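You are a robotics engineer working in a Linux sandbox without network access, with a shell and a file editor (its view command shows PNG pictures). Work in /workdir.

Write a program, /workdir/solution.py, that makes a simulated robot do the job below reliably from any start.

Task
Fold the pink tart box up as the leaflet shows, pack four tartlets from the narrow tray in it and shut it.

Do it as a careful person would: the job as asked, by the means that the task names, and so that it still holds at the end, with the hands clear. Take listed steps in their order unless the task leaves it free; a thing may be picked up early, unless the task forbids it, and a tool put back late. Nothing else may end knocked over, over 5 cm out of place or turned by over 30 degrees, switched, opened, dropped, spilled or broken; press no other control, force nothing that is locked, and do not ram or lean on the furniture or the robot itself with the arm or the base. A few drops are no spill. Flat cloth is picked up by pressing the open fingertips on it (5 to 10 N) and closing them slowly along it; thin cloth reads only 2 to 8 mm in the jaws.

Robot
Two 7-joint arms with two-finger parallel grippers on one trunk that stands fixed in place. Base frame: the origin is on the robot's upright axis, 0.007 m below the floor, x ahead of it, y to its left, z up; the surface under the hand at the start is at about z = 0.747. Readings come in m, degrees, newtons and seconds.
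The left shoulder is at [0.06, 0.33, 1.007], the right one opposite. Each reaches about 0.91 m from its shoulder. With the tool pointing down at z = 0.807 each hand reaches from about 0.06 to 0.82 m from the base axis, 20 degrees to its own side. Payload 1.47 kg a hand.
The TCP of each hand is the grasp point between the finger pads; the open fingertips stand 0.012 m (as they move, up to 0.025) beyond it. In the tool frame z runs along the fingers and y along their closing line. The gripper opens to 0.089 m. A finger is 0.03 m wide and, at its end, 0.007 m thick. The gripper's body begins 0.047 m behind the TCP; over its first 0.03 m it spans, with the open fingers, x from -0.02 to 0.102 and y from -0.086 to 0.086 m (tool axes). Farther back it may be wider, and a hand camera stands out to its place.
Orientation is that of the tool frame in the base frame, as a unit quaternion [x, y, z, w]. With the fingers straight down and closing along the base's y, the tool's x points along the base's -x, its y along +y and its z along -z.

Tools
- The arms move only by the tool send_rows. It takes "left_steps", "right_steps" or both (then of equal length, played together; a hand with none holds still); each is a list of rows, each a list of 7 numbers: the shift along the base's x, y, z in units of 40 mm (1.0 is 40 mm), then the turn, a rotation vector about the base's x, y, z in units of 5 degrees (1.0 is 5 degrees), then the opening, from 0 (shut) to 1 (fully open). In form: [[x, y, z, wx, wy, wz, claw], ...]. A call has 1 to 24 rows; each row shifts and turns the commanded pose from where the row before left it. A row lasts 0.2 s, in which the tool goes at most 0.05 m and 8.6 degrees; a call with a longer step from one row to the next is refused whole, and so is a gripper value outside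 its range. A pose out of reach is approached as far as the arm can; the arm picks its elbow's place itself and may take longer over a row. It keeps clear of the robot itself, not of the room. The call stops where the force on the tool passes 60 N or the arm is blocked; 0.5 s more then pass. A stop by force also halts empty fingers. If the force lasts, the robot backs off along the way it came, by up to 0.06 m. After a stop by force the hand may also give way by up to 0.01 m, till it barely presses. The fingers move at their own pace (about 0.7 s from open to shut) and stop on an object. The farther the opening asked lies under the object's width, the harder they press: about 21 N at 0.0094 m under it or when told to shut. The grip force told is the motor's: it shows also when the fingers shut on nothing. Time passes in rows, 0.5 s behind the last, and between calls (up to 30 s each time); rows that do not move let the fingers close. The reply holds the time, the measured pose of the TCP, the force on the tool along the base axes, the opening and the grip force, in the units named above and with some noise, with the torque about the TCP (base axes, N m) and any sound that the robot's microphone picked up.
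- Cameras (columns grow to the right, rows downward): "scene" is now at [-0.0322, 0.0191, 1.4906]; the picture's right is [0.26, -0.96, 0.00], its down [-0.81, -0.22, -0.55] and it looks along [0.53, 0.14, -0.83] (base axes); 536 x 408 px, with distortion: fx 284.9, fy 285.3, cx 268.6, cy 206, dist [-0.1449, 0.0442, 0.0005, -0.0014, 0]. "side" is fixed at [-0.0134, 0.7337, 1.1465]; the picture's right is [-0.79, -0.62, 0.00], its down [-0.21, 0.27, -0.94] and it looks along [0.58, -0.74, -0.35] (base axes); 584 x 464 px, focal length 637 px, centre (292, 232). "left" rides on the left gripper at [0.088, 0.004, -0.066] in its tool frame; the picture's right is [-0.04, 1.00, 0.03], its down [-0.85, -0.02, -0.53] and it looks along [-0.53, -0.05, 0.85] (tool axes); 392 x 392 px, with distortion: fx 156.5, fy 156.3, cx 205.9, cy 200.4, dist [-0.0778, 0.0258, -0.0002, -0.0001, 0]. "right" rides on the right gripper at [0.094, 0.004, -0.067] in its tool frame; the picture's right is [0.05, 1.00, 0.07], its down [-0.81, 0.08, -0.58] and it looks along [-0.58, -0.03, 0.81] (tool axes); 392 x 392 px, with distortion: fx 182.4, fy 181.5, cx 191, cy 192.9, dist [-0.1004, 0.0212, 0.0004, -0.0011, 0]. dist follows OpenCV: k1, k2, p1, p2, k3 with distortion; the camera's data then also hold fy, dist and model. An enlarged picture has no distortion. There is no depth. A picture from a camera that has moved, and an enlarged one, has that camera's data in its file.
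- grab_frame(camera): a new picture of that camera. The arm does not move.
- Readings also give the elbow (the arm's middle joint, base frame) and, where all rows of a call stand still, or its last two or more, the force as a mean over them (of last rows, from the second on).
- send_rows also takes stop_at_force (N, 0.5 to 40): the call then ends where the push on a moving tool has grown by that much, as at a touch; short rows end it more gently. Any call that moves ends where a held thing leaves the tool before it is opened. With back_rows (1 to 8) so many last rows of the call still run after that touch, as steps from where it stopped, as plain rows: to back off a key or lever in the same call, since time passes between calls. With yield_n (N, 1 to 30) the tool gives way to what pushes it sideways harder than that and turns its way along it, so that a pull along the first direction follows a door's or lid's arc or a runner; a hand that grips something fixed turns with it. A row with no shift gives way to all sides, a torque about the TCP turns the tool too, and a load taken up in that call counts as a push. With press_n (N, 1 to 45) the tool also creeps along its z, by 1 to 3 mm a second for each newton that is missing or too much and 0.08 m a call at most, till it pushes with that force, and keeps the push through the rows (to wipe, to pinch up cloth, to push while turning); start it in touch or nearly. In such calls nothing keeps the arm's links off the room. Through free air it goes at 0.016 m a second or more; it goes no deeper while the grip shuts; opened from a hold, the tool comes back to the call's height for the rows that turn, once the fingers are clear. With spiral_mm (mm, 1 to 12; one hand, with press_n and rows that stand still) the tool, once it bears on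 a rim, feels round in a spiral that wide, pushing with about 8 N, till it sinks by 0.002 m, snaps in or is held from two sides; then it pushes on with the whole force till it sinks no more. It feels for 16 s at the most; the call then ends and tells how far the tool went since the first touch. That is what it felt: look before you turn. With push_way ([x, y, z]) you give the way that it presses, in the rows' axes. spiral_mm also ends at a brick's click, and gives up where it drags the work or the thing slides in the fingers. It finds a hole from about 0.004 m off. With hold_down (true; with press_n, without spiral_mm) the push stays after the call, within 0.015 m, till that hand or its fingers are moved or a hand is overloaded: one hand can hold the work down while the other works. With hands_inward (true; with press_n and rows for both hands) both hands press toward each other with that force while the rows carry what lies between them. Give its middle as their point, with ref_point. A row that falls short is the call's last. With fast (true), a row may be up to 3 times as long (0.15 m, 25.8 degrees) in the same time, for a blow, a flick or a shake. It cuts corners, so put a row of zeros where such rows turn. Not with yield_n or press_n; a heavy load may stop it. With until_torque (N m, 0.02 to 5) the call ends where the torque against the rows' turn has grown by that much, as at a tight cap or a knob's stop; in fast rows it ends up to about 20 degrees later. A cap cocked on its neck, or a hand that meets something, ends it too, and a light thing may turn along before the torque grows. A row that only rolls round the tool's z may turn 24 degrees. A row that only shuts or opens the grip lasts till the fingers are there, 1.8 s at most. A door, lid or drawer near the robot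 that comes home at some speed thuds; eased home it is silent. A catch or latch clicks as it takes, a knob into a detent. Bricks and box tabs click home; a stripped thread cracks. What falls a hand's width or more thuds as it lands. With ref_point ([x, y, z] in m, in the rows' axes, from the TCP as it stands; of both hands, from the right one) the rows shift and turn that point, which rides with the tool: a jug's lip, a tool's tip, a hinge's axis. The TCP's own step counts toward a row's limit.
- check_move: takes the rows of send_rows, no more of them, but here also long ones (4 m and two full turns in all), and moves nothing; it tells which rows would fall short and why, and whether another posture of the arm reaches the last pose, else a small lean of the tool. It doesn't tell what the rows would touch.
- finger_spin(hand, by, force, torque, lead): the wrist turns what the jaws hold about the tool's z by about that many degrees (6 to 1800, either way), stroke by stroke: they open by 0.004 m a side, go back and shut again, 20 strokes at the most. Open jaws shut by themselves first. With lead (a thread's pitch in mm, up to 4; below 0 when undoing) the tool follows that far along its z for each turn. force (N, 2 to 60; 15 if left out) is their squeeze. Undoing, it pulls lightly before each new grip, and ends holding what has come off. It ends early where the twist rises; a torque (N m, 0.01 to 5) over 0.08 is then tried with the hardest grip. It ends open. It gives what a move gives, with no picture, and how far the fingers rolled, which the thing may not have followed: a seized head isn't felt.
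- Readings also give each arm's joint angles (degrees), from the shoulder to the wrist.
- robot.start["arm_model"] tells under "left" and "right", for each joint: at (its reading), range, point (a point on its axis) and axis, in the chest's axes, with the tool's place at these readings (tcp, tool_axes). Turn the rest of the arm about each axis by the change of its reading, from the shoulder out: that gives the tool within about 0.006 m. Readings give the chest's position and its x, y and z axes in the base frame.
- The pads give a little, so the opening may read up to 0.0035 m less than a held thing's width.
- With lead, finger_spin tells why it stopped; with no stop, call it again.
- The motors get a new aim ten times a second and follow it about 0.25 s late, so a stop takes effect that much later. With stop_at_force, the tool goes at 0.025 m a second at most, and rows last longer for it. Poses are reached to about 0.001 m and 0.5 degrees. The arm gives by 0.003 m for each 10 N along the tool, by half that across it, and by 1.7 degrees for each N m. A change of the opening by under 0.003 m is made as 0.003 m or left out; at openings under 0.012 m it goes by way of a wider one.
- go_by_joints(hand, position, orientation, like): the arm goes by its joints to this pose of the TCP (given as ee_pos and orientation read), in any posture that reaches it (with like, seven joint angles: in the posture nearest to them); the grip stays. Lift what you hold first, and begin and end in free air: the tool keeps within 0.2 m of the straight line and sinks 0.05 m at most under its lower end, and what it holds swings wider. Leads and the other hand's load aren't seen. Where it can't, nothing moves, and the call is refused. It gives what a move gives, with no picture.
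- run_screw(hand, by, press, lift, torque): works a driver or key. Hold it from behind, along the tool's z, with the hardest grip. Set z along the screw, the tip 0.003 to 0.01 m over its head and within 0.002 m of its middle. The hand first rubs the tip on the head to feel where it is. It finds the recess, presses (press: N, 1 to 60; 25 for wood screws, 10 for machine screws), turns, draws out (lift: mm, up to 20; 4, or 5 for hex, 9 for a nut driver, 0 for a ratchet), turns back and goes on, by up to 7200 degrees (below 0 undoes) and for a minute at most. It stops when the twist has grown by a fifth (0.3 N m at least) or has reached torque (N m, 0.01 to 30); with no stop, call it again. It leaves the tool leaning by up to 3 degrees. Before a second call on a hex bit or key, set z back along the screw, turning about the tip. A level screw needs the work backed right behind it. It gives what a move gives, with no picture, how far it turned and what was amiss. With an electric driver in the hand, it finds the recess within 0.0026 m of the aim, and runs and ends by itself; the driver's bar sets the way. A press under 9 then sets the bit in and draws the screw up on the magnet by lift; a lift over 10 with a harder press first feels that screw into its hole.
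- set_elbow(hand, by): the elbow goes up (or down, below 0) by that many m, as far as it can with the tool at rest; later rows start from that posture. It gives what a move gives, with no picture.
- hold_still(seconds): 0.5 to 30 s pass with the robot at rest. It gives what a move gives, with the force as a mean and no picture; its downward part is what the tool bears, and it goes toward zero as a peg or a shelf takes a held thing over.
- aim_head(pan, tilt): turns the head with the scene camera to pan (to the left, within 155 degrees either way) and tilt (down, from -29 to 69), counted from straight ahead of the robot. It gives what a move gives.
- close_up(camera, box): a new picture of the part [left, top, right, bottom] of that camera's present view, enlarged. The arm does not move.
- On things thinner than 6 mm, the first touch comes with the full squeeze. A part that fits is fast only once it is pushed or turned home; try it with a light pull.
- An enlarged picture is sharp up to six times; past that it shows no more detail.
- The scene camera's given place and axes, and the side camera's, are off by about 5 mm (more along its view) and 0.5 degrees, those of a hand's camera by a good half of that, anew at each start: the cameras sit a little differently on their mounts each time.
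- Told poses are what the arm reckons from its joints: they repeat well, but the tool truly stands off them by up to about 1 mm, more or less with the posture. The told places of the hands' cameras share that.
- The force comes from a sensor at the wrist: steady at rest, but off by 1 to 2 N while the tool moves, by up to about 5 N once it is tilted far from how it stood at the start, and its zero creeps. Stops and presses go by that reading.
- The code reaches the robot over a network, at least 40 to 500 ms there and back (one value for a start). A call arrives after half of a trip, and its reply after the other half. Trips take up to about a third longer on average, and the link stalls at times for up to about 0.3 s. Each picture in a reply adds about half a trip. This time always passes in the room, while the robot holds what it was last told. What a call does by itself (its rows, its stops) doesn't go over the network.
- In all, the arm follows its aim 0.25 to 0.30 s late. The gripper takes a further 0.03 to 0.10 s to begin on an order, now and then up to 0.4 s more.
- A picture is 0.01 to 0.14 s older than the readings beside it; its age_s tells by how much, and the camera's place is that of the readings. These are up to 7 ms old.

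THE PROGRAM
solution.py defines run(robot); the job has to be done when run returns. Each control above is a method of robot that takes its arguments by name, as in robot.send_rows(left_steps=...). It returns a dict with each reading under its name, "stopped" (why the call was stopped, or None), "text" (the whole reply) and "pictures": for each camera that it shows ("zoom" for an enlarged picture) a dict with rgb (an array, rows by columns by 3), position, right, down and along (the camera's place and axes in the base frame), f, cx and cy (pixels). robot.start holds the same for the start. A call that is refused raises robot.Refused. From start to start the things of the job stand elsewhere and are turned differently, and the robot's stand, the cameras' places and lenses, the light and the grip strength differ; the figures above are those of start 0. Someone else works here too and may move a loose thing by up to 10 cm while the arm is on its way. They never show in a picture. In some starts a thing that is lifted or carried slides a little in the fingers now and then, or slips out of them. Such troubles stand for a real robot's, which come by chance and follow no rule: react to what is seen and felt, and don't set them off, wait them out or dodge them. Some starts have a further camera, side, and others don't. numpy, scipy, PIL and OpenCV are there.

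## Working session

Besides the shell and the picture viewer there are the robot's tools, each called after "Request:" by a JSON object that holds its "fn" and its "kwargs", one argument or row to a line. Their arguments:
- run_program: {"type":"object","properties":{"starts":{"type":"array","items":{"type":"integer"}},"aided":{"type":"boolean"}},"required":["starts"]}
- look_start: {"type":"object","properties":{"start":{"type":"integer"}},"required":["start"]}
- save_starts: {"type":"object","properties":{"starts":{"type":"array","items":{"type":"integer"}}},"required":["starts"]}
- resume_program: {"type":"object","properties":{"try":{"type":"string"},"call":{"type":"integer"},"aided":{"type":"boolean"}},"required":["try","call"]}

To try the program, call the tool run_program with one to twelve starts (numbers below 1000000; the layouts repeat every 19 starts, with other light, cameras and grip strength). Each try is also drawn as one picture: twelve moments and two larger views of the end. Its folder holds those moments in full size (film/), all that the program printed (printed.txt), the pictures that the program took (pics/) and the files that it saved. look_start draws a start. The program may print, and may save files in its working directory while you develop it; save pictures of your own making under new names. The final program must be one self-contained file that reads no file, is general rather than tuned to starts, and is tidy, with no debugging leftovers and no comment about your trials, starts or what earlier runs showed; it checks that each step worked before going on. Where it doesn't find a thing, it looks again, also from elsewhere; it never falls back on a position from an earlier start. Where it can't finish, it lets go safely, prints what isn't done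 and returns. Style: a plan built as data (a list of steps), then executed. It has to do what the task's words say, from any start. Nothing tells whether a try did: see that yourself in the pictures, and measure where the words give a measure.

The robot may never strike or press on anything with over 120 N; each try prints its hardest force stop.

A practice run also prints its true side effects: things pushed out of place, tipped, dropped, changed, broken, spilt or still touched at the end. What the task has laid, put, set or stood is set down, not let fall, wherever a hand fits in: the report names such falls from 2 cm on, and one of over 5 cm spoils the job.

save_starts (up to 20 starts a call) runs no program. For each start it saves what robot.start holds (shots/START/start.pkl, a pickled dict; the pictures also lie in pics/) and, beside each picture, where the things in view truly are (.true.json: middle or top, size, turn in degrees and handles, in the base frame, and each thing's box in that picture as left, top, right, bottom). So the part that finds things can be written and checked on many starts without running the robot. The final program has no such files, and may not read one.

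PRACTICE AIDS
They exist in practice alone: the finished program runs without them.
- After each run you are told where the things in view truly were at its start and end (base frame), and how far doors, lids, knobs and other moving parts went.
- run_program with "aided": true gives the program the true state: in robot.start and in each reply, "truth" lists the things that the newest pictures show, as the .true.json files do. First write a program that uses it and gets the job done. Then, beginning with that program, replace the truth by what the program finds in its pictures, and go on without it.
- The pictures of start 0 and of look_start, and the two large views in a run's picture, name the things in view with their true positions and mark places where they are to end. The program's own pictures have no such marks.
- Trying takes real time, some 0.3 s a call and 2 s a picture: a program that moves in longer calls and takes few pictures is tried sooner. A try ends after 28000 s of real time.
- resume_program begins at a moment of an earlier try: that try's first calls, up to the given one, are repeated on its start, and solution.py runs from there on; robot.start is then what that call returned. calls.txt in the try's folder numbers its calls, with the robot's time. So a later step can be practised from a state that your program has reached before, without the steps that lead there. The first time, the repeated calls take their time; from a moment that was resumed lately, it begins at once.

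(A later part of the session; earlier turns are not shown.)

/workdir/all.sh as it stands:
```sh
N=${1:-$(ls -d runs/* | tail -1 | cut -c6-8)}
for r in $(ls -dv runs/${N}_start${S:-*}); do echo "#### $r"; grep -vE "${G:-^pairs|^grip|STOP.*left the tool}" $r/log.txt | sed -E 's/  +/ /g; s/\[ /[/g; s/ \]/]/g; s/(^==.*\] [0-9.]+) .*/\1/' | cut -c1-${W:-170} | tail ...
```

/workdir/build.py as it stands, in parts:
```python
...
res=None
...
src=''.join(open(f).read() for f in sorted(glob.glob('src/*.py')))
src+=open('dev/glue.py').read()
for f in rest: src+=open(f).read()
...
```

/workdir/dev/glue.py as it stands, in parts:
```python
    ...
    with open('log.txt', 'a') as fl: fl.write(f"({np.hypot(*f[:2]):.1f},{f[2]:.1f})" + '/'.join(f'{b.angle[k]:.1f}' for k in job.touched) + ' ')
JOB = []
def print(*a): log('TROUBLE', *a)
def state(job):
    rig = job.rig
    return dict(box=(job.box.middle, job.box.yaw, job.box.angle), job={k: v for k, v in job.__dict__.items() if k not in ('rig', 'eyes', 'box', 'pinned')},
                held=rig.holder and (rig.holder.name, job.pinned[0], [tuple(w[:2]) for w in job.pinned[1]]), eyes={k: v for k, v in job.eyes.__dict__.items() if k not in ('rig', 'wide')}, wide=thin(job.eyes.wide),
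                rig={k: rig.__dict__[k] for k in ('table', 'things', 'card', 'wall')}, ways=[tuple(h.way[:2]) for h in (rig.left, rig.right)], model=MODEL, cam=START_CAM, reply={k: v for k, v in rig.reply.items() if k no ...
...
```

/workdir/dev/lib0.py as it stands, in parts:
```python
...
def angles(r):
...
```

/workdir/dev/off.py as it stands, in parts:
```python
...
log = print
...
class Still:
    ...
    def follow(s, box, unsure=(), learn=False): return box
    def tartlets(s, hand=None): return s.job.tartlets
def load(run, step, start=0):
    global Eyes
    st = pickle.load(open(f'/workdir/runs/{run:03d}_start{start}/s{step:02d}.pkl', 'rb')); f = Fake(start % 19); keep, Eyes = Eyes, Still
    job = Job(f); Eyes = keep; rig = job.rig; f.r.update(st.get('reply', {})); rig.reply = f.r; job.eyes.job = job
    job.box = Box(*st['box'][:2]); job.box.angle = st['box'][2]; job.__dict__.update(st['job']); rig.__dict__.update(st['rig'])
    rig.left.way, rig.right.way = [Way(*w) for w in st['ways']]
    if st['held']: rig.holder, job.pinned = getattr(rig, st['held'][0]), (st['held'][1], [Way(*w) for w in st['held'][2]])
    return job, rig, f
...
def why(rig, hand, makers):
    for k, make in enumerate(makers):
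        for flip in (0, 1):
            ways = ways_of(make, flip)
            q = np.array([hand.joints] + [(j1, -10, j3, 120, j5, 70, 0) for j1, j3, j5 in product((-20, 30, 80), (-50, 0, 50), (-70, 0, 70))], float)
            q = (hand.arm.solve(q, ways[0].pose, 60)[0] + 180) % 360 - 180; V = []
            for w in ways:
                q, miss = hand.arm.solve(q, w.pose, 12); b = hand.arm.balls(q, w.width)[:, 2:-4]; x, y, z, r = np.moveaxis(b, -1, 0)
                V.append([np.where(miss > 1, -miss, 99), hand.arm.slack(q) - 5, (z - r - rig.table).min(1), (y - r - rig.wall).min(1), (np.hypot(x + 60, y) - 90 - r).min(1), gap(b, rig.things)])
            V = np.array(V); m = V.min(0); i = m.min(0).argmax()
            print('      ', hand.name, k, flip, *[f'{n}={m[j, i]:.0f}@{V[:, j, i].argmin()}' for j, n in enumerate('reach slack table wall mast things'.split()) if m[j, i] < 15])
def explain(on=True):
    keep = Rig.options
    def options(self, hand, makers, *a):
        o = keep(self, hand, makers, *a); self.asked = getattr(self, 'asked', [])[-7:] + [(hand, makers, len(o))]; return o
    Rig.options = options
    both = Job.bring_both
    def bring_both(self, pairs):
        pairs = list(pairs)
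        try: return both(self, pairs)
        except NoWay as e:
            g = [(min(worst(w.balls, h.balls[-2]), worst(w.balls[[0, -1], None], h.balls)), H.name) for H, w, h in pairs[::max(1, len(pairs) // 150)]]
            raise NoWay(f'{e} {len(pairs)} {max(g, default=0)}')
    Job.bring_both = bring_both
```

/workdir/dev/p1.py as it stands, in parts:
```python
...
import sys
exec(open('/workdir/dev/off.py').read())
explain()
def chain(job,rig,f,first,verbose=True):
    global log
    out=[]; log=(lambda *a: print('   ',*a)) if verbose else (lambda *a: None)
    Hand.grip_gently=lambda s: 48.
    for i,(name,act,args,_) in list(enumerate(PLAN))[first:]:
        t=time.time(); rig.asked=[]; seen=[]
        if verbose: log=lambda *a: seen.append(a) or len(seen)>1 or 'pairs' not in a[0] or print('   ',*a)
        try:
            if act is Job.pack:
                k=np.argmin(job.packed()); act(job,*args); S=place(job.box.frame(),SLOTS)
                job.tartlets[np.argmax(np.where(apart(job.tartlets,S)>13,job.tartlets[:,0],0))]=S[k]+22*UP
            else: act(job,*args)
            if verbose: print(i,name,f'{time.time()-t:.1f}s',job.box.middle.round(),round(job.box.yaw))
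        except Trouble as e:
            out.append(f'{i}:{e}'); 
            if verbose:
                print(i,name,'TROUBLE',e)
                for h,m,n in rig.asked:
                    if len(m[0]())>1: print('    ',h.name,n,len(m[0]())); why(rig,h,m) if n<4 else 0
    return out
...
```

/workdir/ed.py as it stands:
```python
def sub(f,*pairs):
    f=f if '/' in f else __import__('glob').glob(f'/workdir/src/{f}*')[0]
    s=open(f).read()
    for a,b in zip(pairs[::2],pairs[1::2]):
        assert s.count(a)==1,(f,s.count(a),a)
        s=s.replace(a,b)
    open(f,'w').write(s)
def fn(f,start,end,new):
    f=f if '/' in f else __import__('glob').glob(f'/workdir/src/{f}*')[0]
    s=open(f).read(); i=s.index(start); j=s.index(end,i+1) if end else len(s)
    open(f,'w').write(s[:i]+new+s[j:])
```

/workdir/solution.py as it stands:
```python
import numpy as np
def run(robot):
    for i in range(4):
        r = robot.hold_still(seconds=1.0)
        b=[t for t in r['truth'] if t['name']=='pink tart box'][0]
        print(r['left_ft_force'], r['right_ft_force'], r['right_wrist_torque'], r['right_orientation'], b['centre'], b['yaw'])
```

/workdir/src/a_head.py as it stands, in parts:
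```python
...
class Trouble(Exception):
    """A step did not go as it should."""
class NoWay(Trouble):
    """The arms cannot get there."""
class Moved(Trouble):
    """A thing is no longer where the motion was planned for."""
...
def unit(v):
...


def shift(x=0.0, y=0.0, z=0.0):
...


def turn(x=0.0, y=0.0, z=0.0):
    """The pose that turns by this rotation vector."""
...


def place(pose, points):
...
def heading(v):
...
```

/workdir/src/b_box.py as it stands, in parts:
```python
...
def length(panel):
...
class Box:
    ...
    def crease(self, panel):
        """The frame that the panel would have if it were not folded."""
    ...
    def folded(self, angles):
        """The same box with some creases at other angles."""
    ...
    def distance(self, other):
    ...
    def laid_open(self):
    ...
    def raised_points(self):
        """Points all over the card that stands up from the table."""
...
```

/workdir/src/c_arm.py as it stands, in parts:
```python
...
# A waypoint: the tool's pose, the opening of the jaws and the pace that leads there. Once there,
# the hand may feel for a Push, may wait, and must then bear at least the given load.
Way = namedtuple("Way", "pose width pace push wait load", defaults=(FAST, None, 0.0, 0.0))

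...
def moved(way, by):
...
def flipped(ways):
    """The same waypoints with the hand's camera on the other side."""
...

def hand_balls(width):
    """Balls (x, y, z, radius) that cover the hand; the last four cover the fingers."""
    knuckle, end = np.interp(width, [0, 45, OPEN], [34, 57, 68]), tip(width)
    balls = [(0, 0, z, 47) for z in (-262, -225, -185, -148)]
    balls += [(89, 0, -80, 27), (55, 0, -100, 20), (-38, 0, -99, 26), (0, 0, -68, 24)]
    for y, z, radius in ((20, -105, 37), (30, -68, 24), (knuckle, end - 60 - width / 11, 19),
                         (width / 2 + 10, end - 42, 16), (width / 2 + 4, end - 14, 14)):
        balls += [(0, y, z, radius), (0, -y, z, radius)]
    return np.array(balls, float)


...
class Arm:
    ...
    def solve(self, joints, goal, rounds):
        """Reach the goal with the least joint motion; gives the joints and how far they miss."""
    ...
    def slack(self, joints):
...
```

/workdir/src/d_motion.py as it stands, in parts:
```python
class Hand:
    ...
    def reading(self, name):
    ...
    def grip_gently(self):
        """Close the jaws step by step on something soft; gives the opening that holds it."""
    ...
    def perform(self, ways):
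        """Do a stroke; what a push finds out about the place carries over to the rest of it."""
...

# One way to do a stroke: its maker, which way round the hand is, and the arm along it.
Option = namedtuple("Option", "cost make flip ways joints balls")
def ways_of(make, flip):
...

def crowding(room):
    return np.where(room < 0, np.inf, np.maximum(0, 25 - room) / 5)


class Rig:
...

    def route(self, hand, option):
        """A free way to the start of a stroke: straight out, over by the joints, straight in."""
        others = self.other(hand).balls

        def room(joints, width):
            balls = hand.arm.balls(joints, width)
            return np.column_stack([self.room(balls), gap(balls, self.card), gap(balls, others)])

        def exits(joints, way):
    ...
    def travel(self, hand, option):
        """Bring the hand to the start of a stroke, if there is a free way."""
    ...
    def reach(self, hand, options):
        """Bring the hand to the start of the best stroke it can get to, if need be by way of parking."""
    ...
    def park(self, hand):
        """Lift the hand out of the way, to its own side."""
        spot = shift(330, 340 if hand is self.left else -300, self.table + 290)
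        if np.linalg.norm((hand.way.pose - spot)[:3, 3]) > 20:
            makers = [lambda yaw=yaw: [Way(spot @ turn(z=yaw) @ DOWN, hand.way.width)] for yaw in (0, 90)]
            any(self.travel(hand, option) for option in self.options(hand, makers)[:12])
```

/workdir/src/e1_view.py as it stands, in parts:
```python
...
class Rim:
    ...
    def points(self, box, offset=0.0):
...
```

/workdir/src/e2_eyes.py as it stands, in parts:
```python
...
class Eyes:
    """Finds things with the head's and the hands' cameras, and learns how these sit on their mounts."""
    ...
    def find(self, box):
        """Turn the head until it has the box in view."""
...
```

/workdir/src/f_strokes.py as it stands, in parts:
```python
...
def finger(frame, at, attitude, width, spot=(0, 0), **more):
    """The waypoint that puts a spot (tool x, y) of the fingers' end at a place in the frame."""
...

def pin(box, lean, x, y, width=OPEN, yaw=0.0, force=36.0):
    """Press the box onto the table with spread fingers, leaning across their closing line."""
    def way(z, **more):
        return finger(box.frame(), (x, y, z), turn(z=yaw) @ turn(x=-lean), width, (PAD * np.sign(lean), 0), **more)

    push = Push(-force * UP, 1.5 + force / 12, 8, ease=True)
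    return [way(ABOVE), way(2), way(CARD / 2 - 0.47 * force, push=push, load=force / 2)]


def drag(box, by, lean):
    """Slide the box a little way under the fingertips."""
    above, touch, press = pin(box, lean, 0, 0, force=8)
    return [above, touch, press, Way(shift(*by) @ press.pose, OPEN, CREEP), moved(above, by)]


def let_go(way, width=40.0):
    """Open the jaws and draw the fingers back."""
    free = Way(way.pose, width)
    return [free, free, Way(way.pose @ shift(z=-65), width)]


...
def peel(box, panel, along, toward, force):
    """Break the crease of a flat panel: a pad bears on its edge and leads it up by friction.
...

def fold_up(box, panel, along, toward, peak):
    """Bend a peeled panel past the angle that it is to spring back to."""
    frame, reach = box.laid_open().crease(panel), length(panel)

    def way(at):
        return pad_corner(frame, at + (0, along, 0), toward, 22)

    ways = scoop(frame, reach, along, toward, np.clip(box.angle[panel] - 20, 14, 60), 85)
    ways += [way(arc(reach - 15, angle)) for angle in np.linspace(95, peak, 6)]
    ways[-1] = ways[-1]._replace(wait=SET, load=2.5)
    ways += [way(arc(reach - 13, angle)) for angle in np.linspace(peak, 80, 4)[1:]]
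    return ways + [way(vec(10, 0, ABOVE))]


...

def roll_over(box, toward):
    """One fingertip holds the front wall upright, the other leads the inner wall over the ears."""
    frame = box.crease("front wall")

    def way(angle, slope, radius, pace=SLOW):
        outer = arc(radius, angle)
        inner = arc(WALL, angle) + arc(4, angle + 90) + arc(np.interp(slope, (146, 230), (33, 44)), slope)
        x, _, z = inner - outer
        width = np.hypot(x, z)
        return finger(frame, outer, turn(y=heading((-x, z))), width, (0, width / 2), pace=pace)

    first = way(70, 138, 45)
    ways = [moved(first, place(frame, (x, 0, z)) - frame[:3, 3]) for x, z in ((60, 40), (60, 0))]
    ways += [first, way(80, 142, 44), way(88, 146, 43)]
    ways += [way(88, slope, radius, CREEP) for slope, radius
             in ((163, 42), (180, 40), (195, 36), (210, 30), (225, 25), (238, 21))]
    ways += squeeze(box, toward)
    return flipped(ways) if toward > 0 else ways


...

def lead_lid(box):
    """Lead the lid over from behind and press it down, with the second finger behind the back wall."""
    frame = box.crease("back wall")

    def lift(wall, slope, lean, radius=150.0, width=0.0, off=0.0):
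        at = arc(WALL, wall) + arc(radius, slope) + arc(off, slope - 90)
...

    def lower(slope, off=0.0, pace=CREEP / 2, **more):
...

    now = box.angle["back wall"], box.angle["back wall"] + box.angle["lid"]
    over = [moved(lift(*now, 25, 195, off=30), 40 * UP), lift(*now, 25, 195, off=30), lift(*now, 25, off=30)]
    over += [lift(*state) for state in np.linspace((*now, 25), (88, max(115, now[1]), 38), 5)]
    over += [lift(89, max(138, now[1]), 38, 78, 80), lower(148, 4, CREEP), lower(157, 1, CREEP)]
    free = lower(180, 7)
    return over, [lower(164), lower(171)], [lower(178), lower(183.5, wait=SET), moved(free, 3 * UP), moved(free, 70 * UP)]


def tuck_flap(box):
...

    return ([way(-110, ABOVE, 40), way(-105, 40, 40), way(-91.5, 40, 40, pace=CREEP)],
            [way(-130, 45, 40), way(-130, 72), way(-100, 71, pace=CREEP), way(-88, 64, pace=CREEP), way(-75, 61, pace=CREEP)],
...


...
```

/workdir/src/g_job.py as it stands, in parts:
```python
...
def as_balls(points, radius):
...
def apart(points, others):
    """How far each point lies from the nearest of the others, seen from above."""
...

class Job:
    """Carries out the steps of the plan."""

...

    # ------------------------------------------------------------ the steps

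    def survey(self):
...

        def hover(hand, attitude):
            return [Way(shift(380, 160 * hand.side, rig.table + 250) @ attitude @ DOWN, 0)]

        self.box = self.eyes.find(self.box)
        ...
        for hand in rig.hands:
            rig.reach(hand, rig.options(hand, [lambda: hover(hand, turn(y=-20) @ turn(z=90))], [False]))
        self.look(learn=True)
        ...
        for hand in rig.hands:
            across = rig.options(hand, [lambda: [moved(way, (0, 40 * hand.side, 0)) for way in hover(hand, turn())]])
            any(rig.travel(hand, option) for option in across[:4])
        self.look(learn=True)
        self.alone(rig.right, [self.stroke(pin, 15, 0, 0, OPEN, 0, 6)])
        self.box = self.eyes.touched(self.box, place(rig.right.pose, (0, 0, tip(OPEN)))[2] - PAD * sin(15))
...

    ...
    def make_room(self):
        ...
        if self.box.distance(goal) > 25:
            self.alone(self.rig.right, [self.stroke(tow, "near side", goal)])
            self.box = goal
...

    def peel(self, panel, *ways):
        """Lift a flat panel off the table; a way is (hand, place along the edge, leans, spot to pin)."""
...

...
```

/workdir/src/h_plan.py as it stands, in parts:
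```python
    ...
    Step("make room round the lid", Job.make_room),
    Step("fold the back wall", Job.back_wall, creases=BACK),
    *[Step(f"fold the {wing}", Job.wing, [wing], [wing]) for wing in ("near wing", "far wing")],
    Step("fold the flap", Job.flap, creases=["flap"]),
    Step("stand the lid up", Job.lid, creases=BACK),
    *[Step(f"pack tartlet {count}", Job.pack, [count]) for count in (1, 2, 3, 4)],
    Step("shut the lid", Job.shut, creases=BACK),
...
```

```bash
cd /workdir && cp -r src src_ctx5 && python3 - <<'EOF'
from ed import *
sub('c_', '''# the hand may feel for a Push, may wait, and must then bear at least the given load.
Way = namedtuple("Way", "pose width pace push wait load", defaults=(FAST, None, 0.0, 0.0))''',
'''# the hand may feel for a Push, may wait, must then bear at least the given load, and may pause
# while the other hand takes its turn.
Way = namedtuple("Way", "pose width pace push wait load pause", defaults=(FAST, None, 0.0, 0.0, False))''',
'''def hand_balls(''', '''def turns(ways):
    """The slices of the waypoints from one pause to the next."""
    ends = [index + 1 for index, way in enumerate(ways[:-1]) if way.pause]
    return [slice(begin, end) for begin, end in zip([0] + ends, ends + [len(ways)])]


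def hand_at(way):
    balls = hand_balls(way.width)
    return np.column_stack([place(way.pose, balls[:, :3]), balls[:, 3]])


def hand_balls(''')
fn('d_', '# One way to do a stroke', 'def crowding', '''# One way to do a stroke: the stroke, its waypoints, the first posture, and the arm along it.
Option = namedtuple("Option", "cost stroke ways joints balls")


''')
fn('d_', '    def options(', '    def route(', '''    def options(self, hand, strokes):
        """The postures in which the hand can do one of these strokes, best first."""
        if not strokes:
            return []
        ways = [stroke() for stroke in strokes]
        seeds = [hand.joints] + [(j1, -10, j3, 120, j5, 70, 0) for j1, j3, j5
                                 in product((-20, 30, 80), (-50, 0, 50), (-70, 0, 70))]
        index = np.repeat(np.arange(len(strokes)), len(seeds))
        poses = np.array([[way.pose for way in each] for each in ways])
        joints, _ = hand.arm.solve(np.tile(seeds, (len(strokes), 1)), poses[index, 0], 60)
        joints = first = (joints + 180) % 360 - 180
        cost = (1.5 * index / len(strokes) + np.abs(joints - hand.joints).max(axis=1) / 150
                + (joints[:, 2] / 70) ** 2 + (joints[:, 4] / 140) ** 2)
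        worst, balls = np.zeros(len(index)), []
        for step, way in enumerate(ways[0]):
            joints, miss = hand.arm.solve(joints, poses[index, step], 12)
            balls.append(hand.arm.balls(joints, way.width))
            strain = crowding(hand.arm.slack(joints) - 5) + crowding(self.room(balls[-1][:, :-4]))
            worst = np.maximum(worst, np.where(miss > 1, np.inf, strain))
        cost, balls = cost + worst, np.stack(balls, 1)
        options = []
        for i in np.argsort(cost)[:np.isfinite(cost).sum()]:
            if not any(o.ways is ways[index[i]] and np.abs(o.joints - first[i]).max() < 25 for o in options):
                options.append(Option(cost[i], strokes[index[i]], ways[index[i]], first[i], balls[i]))
        return options

''')
sub('d_', '''            makers = [lambda yaw=yaw: [Way(spot @ turn(z=yaw) @ DOWN, hand.way.width)] for yaw in (0, 90)]
            any(self.travel(hand, option) for option in self.options(hand, makers)[:12])''',
'''            strokes = [stay(spot @ turn(z=yaw) @ DOWN, hand.way.width) for yaw in (0, 180, 90, 270)]
            any(self.travel(hand, option) for option in self.options(hand, strokes)[:12])''',
'def crowding', '''def stay(pose, width):
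    """The stroke that consists of one pose."""
    return lambda: [Way(pose, width)]


def crowding''')
fn('f_', 'def pin(', 'def let_go', '''def pin(box, lean, x, y, width=OPEN, yaw=0.0, force=36.0):
    """Press the base or the lid onto the table with spread fingers, leaning across their closing line."""
    beyond, raised = max(0, y - HALF_Y), box.angle["back wall"] + box.angle["lid"] / 2

    def way(z, angle=0.0, **more):
        at = x, y + beyond * (cos(angle) - 1), z + beyond * sin(angle)
        return finger(box.frame(), at, turn(z=yaw) @ turn(x=-lean), width, (PAD * np.sign(lean), 0), **more)

    push = Push(-force * UP, 1.5 + force / 12, 8, ease=True)
    down = [way(2, angle, pace=SLOW) for angle in np.linspace(raised, 0, 4)] if beyond else [way(2)]
    return [way(ABOVE, raised), *down, way(CARD / 2 - 0.47 * force, push=push, load=force / 2, pause=True)]


def drag(box, by, lean):
    """Slide the box a little way under the fingertips."""
    above, touch, press = pin(box, lean, 0, 0, force=8)
    return [above, touch, press, Way(shift(*by) @ press.pose, OPEN, CREEP), moved(above, by)]


''')
fn('f_', 'def roll_over(', 'def lead_lid(', '''def roll_over(box, along):
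    """One fingertip holds the front wall upright, the other leads the inner wall over the ears."""
    frame = box.crease("front wall") @ shift(y=along)

    def way(angle, slope, radius, pace=SLOW):
        outer = arc(radius, angle)
        inner = arc(WALL, angle) + arc(4, angle + 90) + arc(np.interp(slope, (146, 230), (33, 44)), slope)
        x, _, z = inner - outer
        width = np.hypot(x, z)
        return finger(frame, outer, turn(y=heading((-x, z))), width, (0, width / 2), pace=pace)

    first = way(70, 138, 45)
    ways = [moved(first, place(frame, (x, 0, z)) - frame[:3, 3]) for x, z in ((60, 40), (60, 0))]
    ways += [first, way(80, 142, 44), way(88, 146, 43)]
    ways += [way(88, slope, radius, CREEP) for slope, radius
             in ((163, 42), (180, 40), (195, 36), (210, 30), (225, 25), (238, 21))]
    ways += squeeze(frame)
    return ways if along > 0 else flipped(ways)


def squeeze(frame):
    """Shut the jaws on the double wall and roll them, which lifts the tabs over the base.

    They ease off while the other hand presses the wall's top down, and then shut once more.
    """
    def way(lean, apart, x, width=0.0, **more):
        pose = finger(frame, (x, 0, 17), turn(y=lean), apart, (0, apart / 2)).pose
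        return Way(pose, width, CREEP / 2, **more)

    ways = [way(-10, 30, 7.5, 30), way(-10, 25, 7.5), way(-7, 20, 5.5), way(-4, 14, 3.5), way(-1, 9, 1.5),
            way(2, 7, 0.8), way(0, 7, 0.8, 9, pause=True), way(0, 6, 0.8, wait=SET / 4), way(0, 6, 0.8, 14)]
    return ways + let_go(ways[-1], 30)


def seat_tabs(box, along, lean):
    """Pin the base while the inner wall is led over, then press on the top of the double wall."""
    def way(y, z, **more):
        return finger(box.frame(), (along, y, z), turn(x=-lean), 0, **more)

    top = 3 - HALF_Y
    ways = pin(box, lean, 0, 35)
    return ways + [ways[0], way(0, ABOVE), way(top, ABOVE), way(top, WALL + 6),
                   way(top, WALL - 7, pace=CREEP, push=Push(-24 * UP, 4, 6))]


''')
sub('f_', '''lower(157, 1, CREEP)]
    free = lower(180, 7)
    return over, [lower(164), lower(171)], [lower(178), lower(183.5, wait=SET), moved(free, 3 * UP), moved(free, 70 * UP)]''',
'''lower(157, 1, CREEP, pause=True)]
    free = lower(180, 7)
    return over + [lower(164), lower(171, pause=True),
                   lower(178), lower(183.5, wait=SET), moved(free, 3 * UP), moved(free, 70 * UP)]''')
fn('f_', '    return ([way(-110, ABOVE', None, '''    return [way(-110, ABOVE, 40), way(-105, 40, 40), way(-91.5, 40, 40, pace=CREEP, pause=True),
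            way(-130, 45, 40), way(-130, 72), way(-100, 71, pace=CREEP), way(-88, 64, pace=CREEP),
            way(-75, 61, pace=CREEP, pause=True), way(-95, 63, pace=CREEP), way(-170, 150)]


def carry(box, tartlet, slot, grip, pitch):
    """The fingertips' way from over a tartlet to its slot in the box, kept low outside it.

    The jaws close along the heading grip at first, and across the slot's diagonal in the box.
    """
    goal = place(box.frame(), slot)
    twist = (box.yaw + heading(slot) - grip) % 180 - 90

    def way(at, height, part, pace=SLOW * 2):
        attitude = turn(z=grip + part * twist) @ turn(x=pitch) @ shift(z=abs(pitch) / 8 - 8)
        return finger(shift(*at[:2], box.middle[2] + 19), (0, 0, height), attitude, 50, pace=pace)._replace(width=70)

    before = goal + unit(tartlet - goal) * min(190, np.linalg.norm(tartlet - goal))
    return [way(tartlet, 85, 0), way(tartlet, 35, 0), way(tartlet, 0, 0, CREEP), way(tartlet, 28, 0, CREEP * 2),
            way(before, 62, 0.5), way(goal, 62, 1), way(goal, 8, 1), way(goal, -2.5, 1, CREEP / 2), way(goal, 85, 1)]


''')
fn('g_', 'class Job:', '    # ------------------------------------------------------------ the steps', '''class Stroke(namedtuple("Stroke", "job shape arguments flip")):
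    """A motion of one hand that is laid out anew, each time, for where the box then is."""

    def __call__(self):
        ways = self.shape(self.job.box, *self.arguments)
        return flipped(ways) if self.flip else ways


def elbow_room(work, help_):
    """How near two arms come when they take turns, the helping one first."""
    helps, works = ([option.balls[part] for part in turns(option.ways)] for option in (help_, work))
    order = [balls for pair in zip(helps, works) for balls in pair]
    return min(gap(moving, resting[-1]).min() for resting, moving in zip(order, order[1:]))


class Job:
    """Carries out the steps of the plan."""

    def __init__(self, robot):
        self.rig = Rig(robot)
        self.eyes = Eyes(self.rig)
        self.box = Box((450, 0, TABLE), 180)
        self.around = self.tartlets = np.zeros((0, 3))
        self.nearest = 0.0      # so near to the robot the table is known to bear the box
        self.touched = ()       # the creases that the present step works on
        self.peeled = []        # a panel's name for each try to peel it
        self.hold = None        # the stroke by which a hand holds the box
        self.way_out = []       # that hand's way back
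        self.pressed = {}       # the creases that it keeps flat, with the angles they spring back to

    # ------------------------------------------------------------ seeing

    def look(self, unsure=(), learn=False):
        """Update the box from new pictures; tells how far it has moved."""
        before, self.box = self.box, self.eyes.follow(self.box, unsure, learn)
        self.rig.table = self.box.middle[2] - CARD / 2
        self.rig.wall = min(self.rig.wall, RIM.points(self.box)[:, 1].min() - 20)
        self.rig.things = np.vstack([as_balls(self.around, 4), as_balls(self.tartlets - 15 * UP, 27)])
        self.assume({})
        return self.box.distance(before)

    def assume(self, angles):
        self.box = self.box.folded(angles)
        self.rig.card = as_balls(self.box.raised_points(), 0)

    def expect(self, angles):
        """Measure creases that should now stand at about these angles."""
        self.assume(angles)
        self.look(tuple(angles))

    def confirm(self):
        """Look once more before touching: the box may have been moved while the arms were on their way."""
        if self.look() > 20:
            raise Moved("the box has been moved")

    # ------------------------------------------------------------ handling

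    def strokes(self, shape, *choices, flips=(False, True)):
        """The strokes of this shape for all choices of its arguments."""
        return [Stroke(self, shape, arguments, flip) for arguments in product(*choices) for flip in flips]

    def pins(self, hand, *spots):
        """The strokes that pin the box at one of the spots and keep clear of its walls."""
        card = as_balls(self.box.folded({"back wall": 0.0, "lid": 0.0}).raised_points(), 0)
        strokes = [stroke for spot in spots
                   for stroke in self.strokes(pin, hand.side * vec(20, 30, 10, 40), *zip(spot))]
        return [stroke for stroke in strokes if gap(hand_at(stroke()[-2])[:-2], card) > 0]

    def release(self):
        hand = self.rig.holder
        if hand:
            self.rig.park(self.rig.other(hand))
            self.rig.holder = self.hold = None
            hand.go(self.way_out)
            if self.pressed:
                self.expect(self.pressed)

    def bring(self, hand, strokes):
        """Bring one hand to the start of one of the strokes, with the other out of the way."""
        self.release()
        other = self.rig.other(hand)
        self.rig.park(other)
        options = self.rig.options(hand, strokes)
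        option = self.rig.reach(hand, [o for o in options if gap(o.balls, other.balls).min() > 0])
        self.confirm()
        return option.stroke

    def alone(self, hand, strokes):
        hand.perform(self.bring(hand, strokes)())

    def take_hold(self, hand, option):
        """Do the first turn of a helping stroke."""
        self.release()
        self.rig.park(self.rig.other(hand))
        self.rig.reach(hand, [option])
        self.confirm()
        ways = option.stroke()[turns(option.ways)[0]]
        on_lid = (np.linalg.inv(self.box.frame()) @ ways[-1].pose)[1, 3] > HALF_Y + WALL
        self.rig.holder, self.hold, self.way_out = hand, option.stroke, ways[-2::-1]
        self.pressed = {panel: self.box.angle[panel] for panel in ("back wall", "lid") if on_lid}
        hand.perform(ways)
        self.assume(dict.fromkeys(self.pressed, 0.0))

    def bring_both(self, choices):
        """Let one hand hold the box and bring the other to its work; gives that hand and its stroke."""
        rig, pairs = self.rig, []
        for hand, strokes, helps in choices:
            helper, options = rig.other(hand), rig.options(hand, strokes)[:24]
            if rig.holder is helper and self.hold in helps:
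                costs = np.array([o.cost + crowding(gap(o.balls, helper.balls).min()) for o in options])
                for i in np.argsort(costs)[:min(3, np.isfinite(costs).sum())]:
                    if rig.travel(hand, options[i]):
                        return hand, options[i].stroke
            pairs += product([hand], options, rig.options(helper, helps)[:40])
        costs = np.array([work.cost + help_.cost + crowding(elbow_room(work, help_)) for _, work, help_ in pairs])
        paired(pairs, costs)  #DEV
        for i in np.argsort(costs)[:min(6, np.isfinite(costs).sum())]:
            hand, work, help_ = pairs[i]
            try:
                self.take_hold(rig.other(hand), help_)
                return hand, rig.reach(hand, [work]).stroke
            except NoWay as trouble:
                print(trouble)
        raise NoWay("the hands do not both fit at the box")

    def together(self, *choices):
        """One hand works and the other helps, by turns; a choice is (hand, its strokes, helping strokes)."""
        hand, stroke = self.bring_both(choices)
        self.confirm()
        works, helps = ([ways[part] for part in turns(ways)] for ways in (stroke(), self.hold()))
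        hand.perform(works[0])
        for help_, work in zip(helps[1:], works[1:]):
            self.hold, self.way_out = None, help_[-2::-1]
            self.rig.holder.perform(help_)
            hand.perform(work)

    def retreat(self):
        """Let go and lift both hands off the work, the one that holds it last."""
        for hand in self.rig.hands:
            hand.laden = False
            if hand is not self.rig.holder and hand.pose[2, 3] < self.rig.table + ABOVE + 10:
                hand.go(let_go(Way(hand.pose, 0), max(30, hand.width + 8)))
        self.release()

    def recover(self):
        """Stand back after a mishap and find out how things are."""
        self.retreat()
        try:
            self.look(self.touched)
        except Trouble:
            for hand in self.rig.hands:
                self.rig.park(hand)
            self.box = self.eyes.find(self.box)
            self.look(self.touched)

''')
sub('g_', '''        def hover(hand, attitude):
            return [Way(shift(380, 160 * hand.side, rig.table + 250) @ attitude @ DOWN, 0)]
''', '''        def hover(hand, aside, *attitudes):
            spot = shift(380, aside * hand.side, rig.table + 250)
            return rig.options(hand, [stay(spot @ attitude @ DOWN, 0) for attitude in attitudes])
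''', "rig.options(hand, [lambda: hover(hand, turn(y=-20) @ turn(z=90))], [False])", "hover(hand, 160, turn(y=-20) @ turn(z=90))",
'''            across = rig.options(hand, [lambda: [moved(way, (0, 40 * hand.side, 0)) for way in hover(hand, turn())]])
            any(rig.travel(hand, option) for option in across[:4])''', '''            any(rig.travel(hand, option) for option in hover(hand, 200, turn(), turn(z=180))[:4])''',
"[self.stroke(pin, 15, 0, 0, OPEN, 0, 6)]", "self.strokes(pin, *zip((15, 0, 0, OPEN, 0, 6)))",
'[self.stroke(tow, "near side", goal)]', 'self.strokes(tow, ["near side"], [goal])')
fn('g_', '    def peel(self', None, '''    def peel(self, panel, *choices):
        """Lift a flat panel off the table; a choice is (hand, place along the edge, leans, pins)."""
        if self.box.angle[panel] >= 8:
            return
        tries = self.peeled.count(panel)
        if tries % 2:
            # A finger gets no hold where the panel ends just at the table's edge.
            inward = -22 * self.box.laid_open().crease(panel)[:3, 0]
            self.alone(self.rig.right, self.strokes(drag, [inward], (-10, -20, 10)))
            self.look()
        self.peeled.append(panel)
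        self.together(*[(hand, self.strokes(peel, [panel], [along], leans, [8 + tries % 3]), pins)
                        for hand, along, leans, pins in choices])
        self.expect({panel: 22})

    def fold(self, panel, peak, aside, *choices):
        """Peel a panel in line with the pinning hand, then bend it over a little aside from that."""
        self.peel(panel, *choices)
        self.together(*[(hand, self.strokes(fold_up, [panel], [along], [aside], leans, [peak]), pins)
                        for hand, along, leans, pins in choices])

    def side(self, panel):
        out = 1 if "near" in panel else -1
        self.fold(panel, 157, 40, *[
            (hand, 0, [-out * hand.side], self.pins(self.rig.other(hand), (-56 * out, 0, OPEN, 90 * out * hand.side)))
            for hand in self.rig.hands])
        self.assume({ear: -12 for ear in PANELS if PANELS[ear].parent == panel})
        self.expect({panel: 87})
        return self.box.angle[panel] > 75

    def ear(self, panel):
        left, right = self.rig.hands
        hand, pins = (right, self.pins(left, (0, -60))) if "back" in panel else (left, self.pins(right, (0, 35)))
        self.together((hand, self.strokes(swing_ear, [panel], [150], (0, 90, 45, -45)), pins))
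        self.expect({panel: 85})
        return self.box.angle[panel] > 60

    def front_wall(self):
        hand, pins = self.rig.left, self.pins(self.rig.right, (0, 35))
        course = [(88, 100, SET), (8, 118, SET), (42, 102, 0)]
        self.peel("inner wall", (hand, 0, (1, -1), pins))
        self.together((hand, self.strokes(raise_wall, ["front wall"], [WALL], [56.5], (1, -1), [course]), pins))
        self.expect({"front wall": 45, "wall top": 25, "inner wall": 25})
        return self.box.angle["front wall"] > 20

    def inner_wall(self):
        self.rig.heard = ""
        self.together(*[(self.rig.left, self.strokes(roll_over, [45 * out], flips=[False]),
                         self.strokes(seat_tabs, [-66 * out], (20, 28))) for out in (1, -1)])
        if "click" not in self.rig.heard:
            raise Trouble("the tabs did not click")
        self.assume({"front wall": 90, "wall top": 88, "inner wall": 92, "near side": 89, "far side": 89,
                     "near front ear": 90, "far front ear": 90})
        self.release()
        self.look()
        return True

    def back_wall(self):
        hand, pins = self.rig.right, self.pins(self.rig.left, (0, -30))
        course = [(92, 100, SET), (35, 85, 0)]
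        self.peel("flap", (hand, 0, (-1, 1), pins))
        self.together((hand, self.strokes(raise_wall, ["back wall"], [WALL + LID], [48], (-1, 1), [course]), pins))
        self.expect({"back wall": 31, "lid": 0, "flap": 35})
        return self.box.angle["back wall"] > 15

    def wing(self, panel):
        out = 1 if "near" in panel else -1
        pins = self.pins(self.rig.left, (-34 * out, 205, 56), (-22 * out, 205, 56))
        self.fold(panel, 165, 40, (self.rig.right, 76 * out, [out], pins))
        self.expect({panel: 94})
        return self.box.angle[panel] > 84

    def flap(self):
        self.fold("flap", 112, PAD, (self.rig.right, 0, (-1, 1), self.pins(self.rig.left, (0, 170, 56))))
        self.expect({"flap": 63})
        return self.box.angle["flap"] > 48

    def blocked(self):
        """For each tartlet, which of the slots in the box it blocks."""
        return np.linalg.norm(self.tartlets[:, None, :2] - place(self.box.frame(), SLOTS)[:, :2], axis=2) < 58

    def grips(self, tartlet, slot):
        """The strokes that take the tartlet with room for the fingers, the roomiest first."""
        others = self.tartlets[apart(self.tartlets, tartlet[None]) > 1]
        things = np.vstack([as_balls(self.around, 0), as_balls(others, 27), self.rig.card])

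        def room(stroke):
            return gap(hand_at(stroke()[2])[-4:], things)

        strokes = self.strokes(carry, [tartlet], [slot], range(0, 180, 20), (0, -12, -24))
        return sorted((s for s in strokes if room(s) > 0), key=lambda s: crowding(room(s)) - s.arguments[-1] / 12)

    def pack(self, count):
        hand = self.rig.left
        self.release()
        self.rig.park(self.rig.right)
        self.rig.park(hand)
        self.tartlets = self.eyes.tartlets()
        self.look()
        blocked = self.blocked()
        packed = blocked.sum(axis=1) == 1
        if packed.sum() >= count:
            return True
        if packed.all():
            raise Trouble("no further tartlet is to be seen")
        tartlet = self.tartlets[np.argmax(~packed * (self.tartlets[:, 0] + 1000 * blocked.any(axis=1)))]
        stroke = self.bring(hand, self.grips(tartlet, SLOTS[np.argmin(blocked[packed].any(axis=0))]))
        seen = self.eyes.tartlets(hand)
        log("tartlet", tartlet, seen)  #DEV
        if apart(tartlet[None], seen)[0] > 12:
            raise Moved("the tartlet has been moved")
        ways = stroke._replace(arguments=(seen[np.argmin(apart(seen, tartlet[None]))], *stroke.arguments[1:]))()
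        hand.go(ways[:3])
        width = hand.grip_gently()
        hand.laden = True
        hand.go([way._replace(width=width) for way in ways[3:-1]])
        hand.laden = False
        log("held", hand.width, hand.reading("finger_force"))  #DEV
        hand.go([way._replace(width=width + 12) for way in (ways[-2], *ways[-2:])])
        self.tartlets = self.eyes.tartlets(hand)
        return (self.blocked().sum(axis=1) == 1).sum() >= count

    def shut(self):
        self.together((self.rig.right, self.strokes(lead_lid), self.strokes(tuck_flap, flips=[False])))
        self.rig.holder = None
        self.assume({"back wall": 90, "near back ear": 90, "far back ear": 90})
        self.expect({"lid": 91, "flap": 88})
        return self.box.angle["lid"] > 86


''')
sub('f_', "def fold_up(box, panel, along, toward, peak):", "def fold_up(box, panel, along, aside, toward, peak):", "frame, reach = box.laid_open().crease(panel), length(panel)\n", "frame, reach, along = box.laid_open().crease(panel), length(panel), along + aside * toward\n")
sub('h_', '''    Step("stand the lid up", Job.lid, creases=BACK),
''', '', '"fold the back wall"', '"raise the back wall and the lid"')
EOF
grep -n "lean \* hand.side\|hand.side \* vec" src/*.py src_ctx5/*.py
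```

```text
src/g_job.py:80:                   for stroke in self.strokes(pin, hand.side * vec(20, 30, 10, 40), *zip(spot))]
src_ctx5/g_job.py:126:            pins = [self.stroke(pin, lean * hand.side, *spot) for lean in (20, 30, 10, 0, 40)]
```

```bash
cd /workdir && python3 - <<'EOF'
from ed import *
sub('g_', "hand.side * vec(20, 30, 10, 40)", "-hand.side * vec(20, 30, 10, 40)")
sub('dev/glue.py', "'box', 'pinned')}", "'box', 'hold', 'way_out')}",
 "(rig.holder.name, job.pinned[0], [tuple(w[:2]) for w in job.pinned[1]])", "(rig.holder.name, job.hold and (job.hold.shape.__name__, *job.hold[2:]), [tuple(w[:3]) for w in job.way_out])",
 "rig.holder, job.pinned = getattr(rig, st['held'][0]), (st['held'][1], [Way(*w) for w in st['held'][2]])", "H = st['held']; rig.holder, job.hold, job.way_out = getattr(rig, H[0]), H[1] and H[1][0] in globals() and Stroke(job, globals()[H[1][0]], *H[1][1:]), [Way(*w) for w in H[2]]",
 "JOB = []", '''JOB = []
def named(o): return o.stroke.shape.__name__ + '(' + ','.join(f'{a:.0f}' for a in o.stroke.arguments if np.isscalar(a) and not isinstance(a, str)) + ')' + 'f' * o.stroke.flip
def paired(pairs, costs):
    if len(pairs): h, w, p = pairs[costs.argmin()]; log(f'\\npairs {costs.min():.1f}', h.name, named(w), named(p), p.joints.round(), w.joints.round(), 'gap', elbow_room(w, p).round())''')
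sub('dev/off.py', "rig.holder, job.pinned = getattr(rig, st['held'][0]), (st['held'][1], [Way(*w) for w in st['held'][2]])", "H = st['held']; rig.holder, job.hold, job.way_out = getattr(rig, H[0]), H[1] and H[1][0] in globals() and Stroke(job, globals()[H[1][0]], *H[1][1:]), [Way(*w) for w in H[2]]",
 "        for flip in (0, 1):\n            ways = ways_of(make, flip)", "        for flip in [getattr(make, 'flip', '')] * (k < 6):\n            ways = make()")
fn('dev/off.py', "    both = Job.bring_both", None, '''def named(o): return o.stroke.shape.__name__ + '(' + ','.join(f'{a:.0f}' for a in o.stroke.arguments if np.isscalar(a) and not isinstance(a, str)) + ')' + 'f' * o.stroke.flip
def paired(pairs, costs):
    if len(pairs) and np.isfinite(costs.min()): h, w, p = pairs[costs.argmin()]; log(f'pairs {costs.min():.1f}', h.name, named(w), named(p), 'gap', elbow_room(w, p).round())
    elif len(pairs):
        h, w, p = max(pairs, key=lambda q: elbow_room(*q[1:])); H, W = ([o.balls[part] for part in turns(o.ways)] for o in (p, w)); O = [b for q in zip(H, W) for b in q]
        log('pairs none', h.name, named(w), named(p), [worst(m, r[-1]) for r, m in zip(O, O[1:])])
''')
sub('dev/p1.py', "k=np.argmin(job.packed()); act(job,*args)", "k=np.argmin(job.blocked().any(0)); act(job,*args)", "seen.append(a) or len(seen)>1 or ", "seen.append(a) or len(seen)>2 or ")
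EOF
python3 dev/p1.py 65 12 9 2>&1 | cut -c1-200 | head -70
```

```text
    pairs 13.0 left roll_over(-45) seat_tabs(66,28) gap 3.0
9 lock the inner wall over the ears TROUBLE the tabs did not click
     left 0 23
       left 0 False slack=-23@11
     right 20 8
     left 5 23
     right 22 8
10 make room round the lid 1.7s [ 500. -111.  740.] 182
    pairs 2.0 right peel(0,-1,8)f pin(-20,0,-30) gap 185.0
    pairs 1.7 right raise_wall(226,48,-1) pin(-20,0,-30) gap 88.0
11 raise the back wall and the lid 2.3s [ 500. -111.  740.] 182
    pairs 7.4 right peel(76,1,8) pin(-40,-34,205,56) gap 15.0
12 fold the near wing 1.5s [ 500. -111.  740.] 182
    pairs 6.1 right peel(-76,-1,8) pin(-40,22,205,56) gap 7.0
13 fold the far wing 1.3s [ 500. -111.  740.] 182
    pairs 2.5 right fold_up(0,15,-1,112) pin(-40,0,170,56) gap 33.0
14 fold the flap 1.1s [ 500. -111.  740.] 182
15 pack tartlet 1 3.9s [ 500. -111.  740.] 182
16 pack tartlet 2 2.7s [ 500. -111.  740.] 182
17 pack tartlet 3 1.6s [ 500. -111.  740.] 182
18 pack tartlet 4 2.4s [ 500. -111.  740.] 182
19 shut the lid TROUBLE the hands do not both fit at the box
     right 0 17
       right 0 False wall=-22@0
       right 1 True slack=-5@16 wall=-22@0
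     left 0 10
       left 0 False things=-5@2
12 ['9:the tabs did not click', '19:the hands do not both fit at the box'] [ 500. -171.  740.] 183 -> [ 500. -111.  740.] 182
```

```bash
cd /workdir && python3 - <<'EOF'
from ed import *
sub('f_', "def seat_tabs(box, along, lean):", "def seat_tabs(box, lean, yaw):", "(along, y, z), turn(x=-lean), 0", "(64, y, z), turn(z=yaw) @ turn(x=-lean), 0",
 "def roll_over(box, along):", "def roll_over(box):", "shift(y=along)", "shift(y=-45)", "    ways += squeeze(frame)\n    return ways if along > 0 else flipped(ways)\n", "    return ways + squeeze(frame)\n")
sub('g_', '''        self.together(*[(self.rig.left, self.strokes(roll_over, [45 * out], flips=[False]),
                         self.strokes(seat_tabs, [-66 * out], (20, 28))) for out in (1, -1)])''', '''        self.together((self.rig.left, self.strokes(roll_over), self.strokes(seat_tabs, (20, 28), (-25, -45))))''',
 ".min() - 20)", ".min() - 55)", "        self.tartlets = self.eyes.tartlets(hand)\n", "        self.tartlets = self.eyes.tartlets(hand)\n        self.look()\n")
EOF
python3 dev/p1.py 65 12 9 2>&1 | cut -c1-200 | grep -v "^1[0-8]" | sed -n '1,4p;10,30p'; X="CHEAT=True;TRIES=1" python3 build.py 9 19 65:12
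```

```text
    pairs 9.2 left roll_over()f seat_tabs(20,-25) gap 14.0
9 lock the inner wall over the ears TROUBLE the tabs did not click
     left 5 23
     right 43 8
19 shut the lid TROUBLE the hands do not both fit at the box
     right 0 17
       right 0 False wall=-12@0
       right 1 True slack=-5@16 wall=-12@0
     left 0 10
       left 0 False things=-5@2
resume 065_start12 258
```

```bash
cd /workdir && python3 - <<'EOF'
from ed import *
sub('f_', "def lead_lid(box):", "def lead_lid(box, lean):", "[moved(lift(*now, 25, 195, off=30), 40 * UP), lift(*now, 25, 195, off=30), lift(*now, 25, off=30)]", "[moved(lift(*now, lean, 195, off=30), 40 * UP), lift(*now, lean, 195, off=30), lift(*now, lean, off=30)]", "np.linspace((*now, 25)", "np.linspace((*now, lean)")
sub('g_', "self.strokes(lead_lid)", "self.strokes(lead_lid, (25, 12))", "        self.rig.things = np.vstack([as_balls(self.around, 4)", "        self.around = self.around[apart(self.around, self.tartlets) > 35]\n        self.rig.things = np.vstack([as_balls(self.around, 4)")
EOF
python3 dev/p1.py 65 12 9 2>&1 | cut -c1-200 | tail -7; X="CHEAT=True;TRIES=1" python3 build.py 9 19 65:12
```

```text
17 pack tartlet 3 1.8s [ 500. -111.  740.] 182
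18 pack tartlet 4 3.0s [ 500. -111.  740.] 182
19 shut the lid TROUBLE the hands do not both fit at the box
     right 5 17
     left 0 10
       left 0 False things=-5@2
12 ['9:the tabs did not click', '19:the hands do not both fit at the box'] [ 500. -171.  740.] 183 -> [ 500. -111.  740.] 182
resume 065_start12 258
```

Request:
{"fn": "resume_program", "kwargs": {
  "try": "065_start12",
  "call": 258,
  "aided": true
}}

```text
start 12: the program ran to its end; ended at 440 s after 34 calls; force stops 0; side effects: party box roll is still touched; party box inner is still touched; picture: runs/068_start12/film.png
truly, at the start (base frame, m): pink tart box middle [0.527, -0.195, 0.74], turned -175.0 degrees; tartlet middle [0.478, 0.125, 0.755], turned -68.0 degrees; pink tart box inside top [0.527, -0.197, 0.741], turned -175.0 degrees; tartlet middle [0.616, 0.15, 0.755], turned 0.0 degrees; tartlet middle [0.533, 0.156, 0.755], turned -179.0 degrees; tartlet middle [0.711, 0.155, 0.755], turned -173.0 degrees; pink tart box front wall middle [0.517, -0.079, 0.74], turned to -0.0 degrees (shut 90.0, open 0.0); pink tart box right front ear middle [0.405, -0.089, 0.74], turned to -0.0 degrees (shut 90.0, open 0.0); pink tart box wall top middle [0.514, -0.05, 0.74], turned to -0.0 degrees (shut 90.0, open 0.0); pink tart box right side middle [0.414, -0.205, 0.74], turned to -0.0 degrees (shut 90.0, open 0.0); pink tart box inner wall middle [0.512, -0.021, 0.74], turned to -0.0 degrees (shut 90.0, open 0.0); pump barrel middle [0.498, 0.242, 0.765], turned -75.0 degrees; pink tart box left front ear middle [0.629, -0.07, 0.74], turned to -0.0 degrees (shut 90.0, open 0.0); pink tart box left side middle [0.64, -0.186, 0.74], turned to -0.0 degrees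 (shut 90.0, open 0.0); pink tart box back wall middle [0.537, -0.312, 0.74], turned to -0.0 degrees (shut 90.0, open 0.0); pink tart box right back ear middle [0.424, -0.321, 0.74], turned to 0.0 degrees (shut 90.0, open 0.0)
truly, at the end (base frame, m): pink tart box middle [0.505, -0.168, 0.741], turned -179.0 degrees; tartlet middle [0.478, 0.125, 0.755], turned -68.0 degrees; pink tart box inside top [0.505, -0.17, 0.742], turned -179.0 degrees; tartlet middle [0.616, 0.15, 0.755], turned 0.0 degrees; tartlet middle [0.533, 0.156, 0.755], turned -179.0 degrees; tartlet middle [0.711, 0.155, 0.755], turned -173.0 degrees; pink tart box right front ear middle [0.446, -0.082, 0.768], turned to 89.6 degrees (shut 90.0, open 0.0); pink tart box wall top middle [0.503, -0.08, 0.795], turned to 74.4 degrees (shut 90.0, open 0.0); pink tart box left front ear middle [0.561, -0.08, 0.768], turned to 89.6 degrees (shut 90.0, open 0.0); pink tart box inner wall middle [0.504, -0.084, 0.769], turned to 104.1 degrees (shut 90.0, open 0.0); pink tart box front wall middle [0.503, -0.078, 0.767], turned to 89.6 degrees (shut 90.0, open 0.0); pink tart box right side middle [0.418, -0.17, 0.768], turned to 88.7 degrees (shut 90.0, open 0.0); pink tart box left side middle [0.592, -0.167, 0.768], turned to 88.7 degrees (shut 90.0, open 0.0); pink tart box right back ear middle [0.449, -0.258, 0.769], turned to 85.8 degrees (shut 90.0, open 0.0); pink tart box left back ear middle [0.564, -0.257, 0.769], turned to 84.0 degrees (shut 90.0, open 0.0); pink tart box back wall middle [0.507, -0.285, 0.742], turned to -0.9 degrees (shut 90.0, open 0.0)
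truly, parts that move: pink tart box front wall turns from 90 (shut) to 0 (open) degrees: -0 at the start, -0 to 90.5 on the way, 89.6 at the end; pink tart box right front ear turns from 90 (shut) to 0 (open) degrees: -0 at the start, -0 to 90 on the way, 89.6 at the end; pink tart box wall top turns from 90 (shut) to 0 (open) degrees: -0 at the start, -0 to 74.5 on the way, 74.4 at the end; pink tart box right side turns from 90 (shut) to 0 (open) degrees: -0 at the start, -0 to 88.7 on the way, 88.7 at the end; pink tart box inner wall turns from 90 (shut) to 0 (open) degrees: -0 at the start, -0 to 129.5 on the way, 104.1 at the end; pink tart box left front ear turns from 90 (shut) to 0 (open) degrees: -0 at the start, -0 to 90 on the way, 89.6 at the end; pink tart box left side turns from 90 (shut) to 0 (open) degrees: -0 at the start, -0 to 88.7 on the way, 88.7 at the end; pink tart box back wall turns from 90 (shut) to 0 (open) degrees: -0 at the start, -0.9 to 0.2 on the way, -0.9 at the end
```

```bash
cd /workdir && W=300 bash all.sh
```

```text
#### runs/068_start12

(1.5,32.1)48.2/7.4/38.7 look 276 0.71 [0.8 1.7 0.6 -0.2] fs=86/80
(8.9,22.4)89.6/74.5/102.9 TROUBLE lock the inner wall over the ears: the tabs did not click
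== 9 lock the inner wall over the ears False t=440 real=99 call=292 [500.2 -170.8 740.4] 182.2
```

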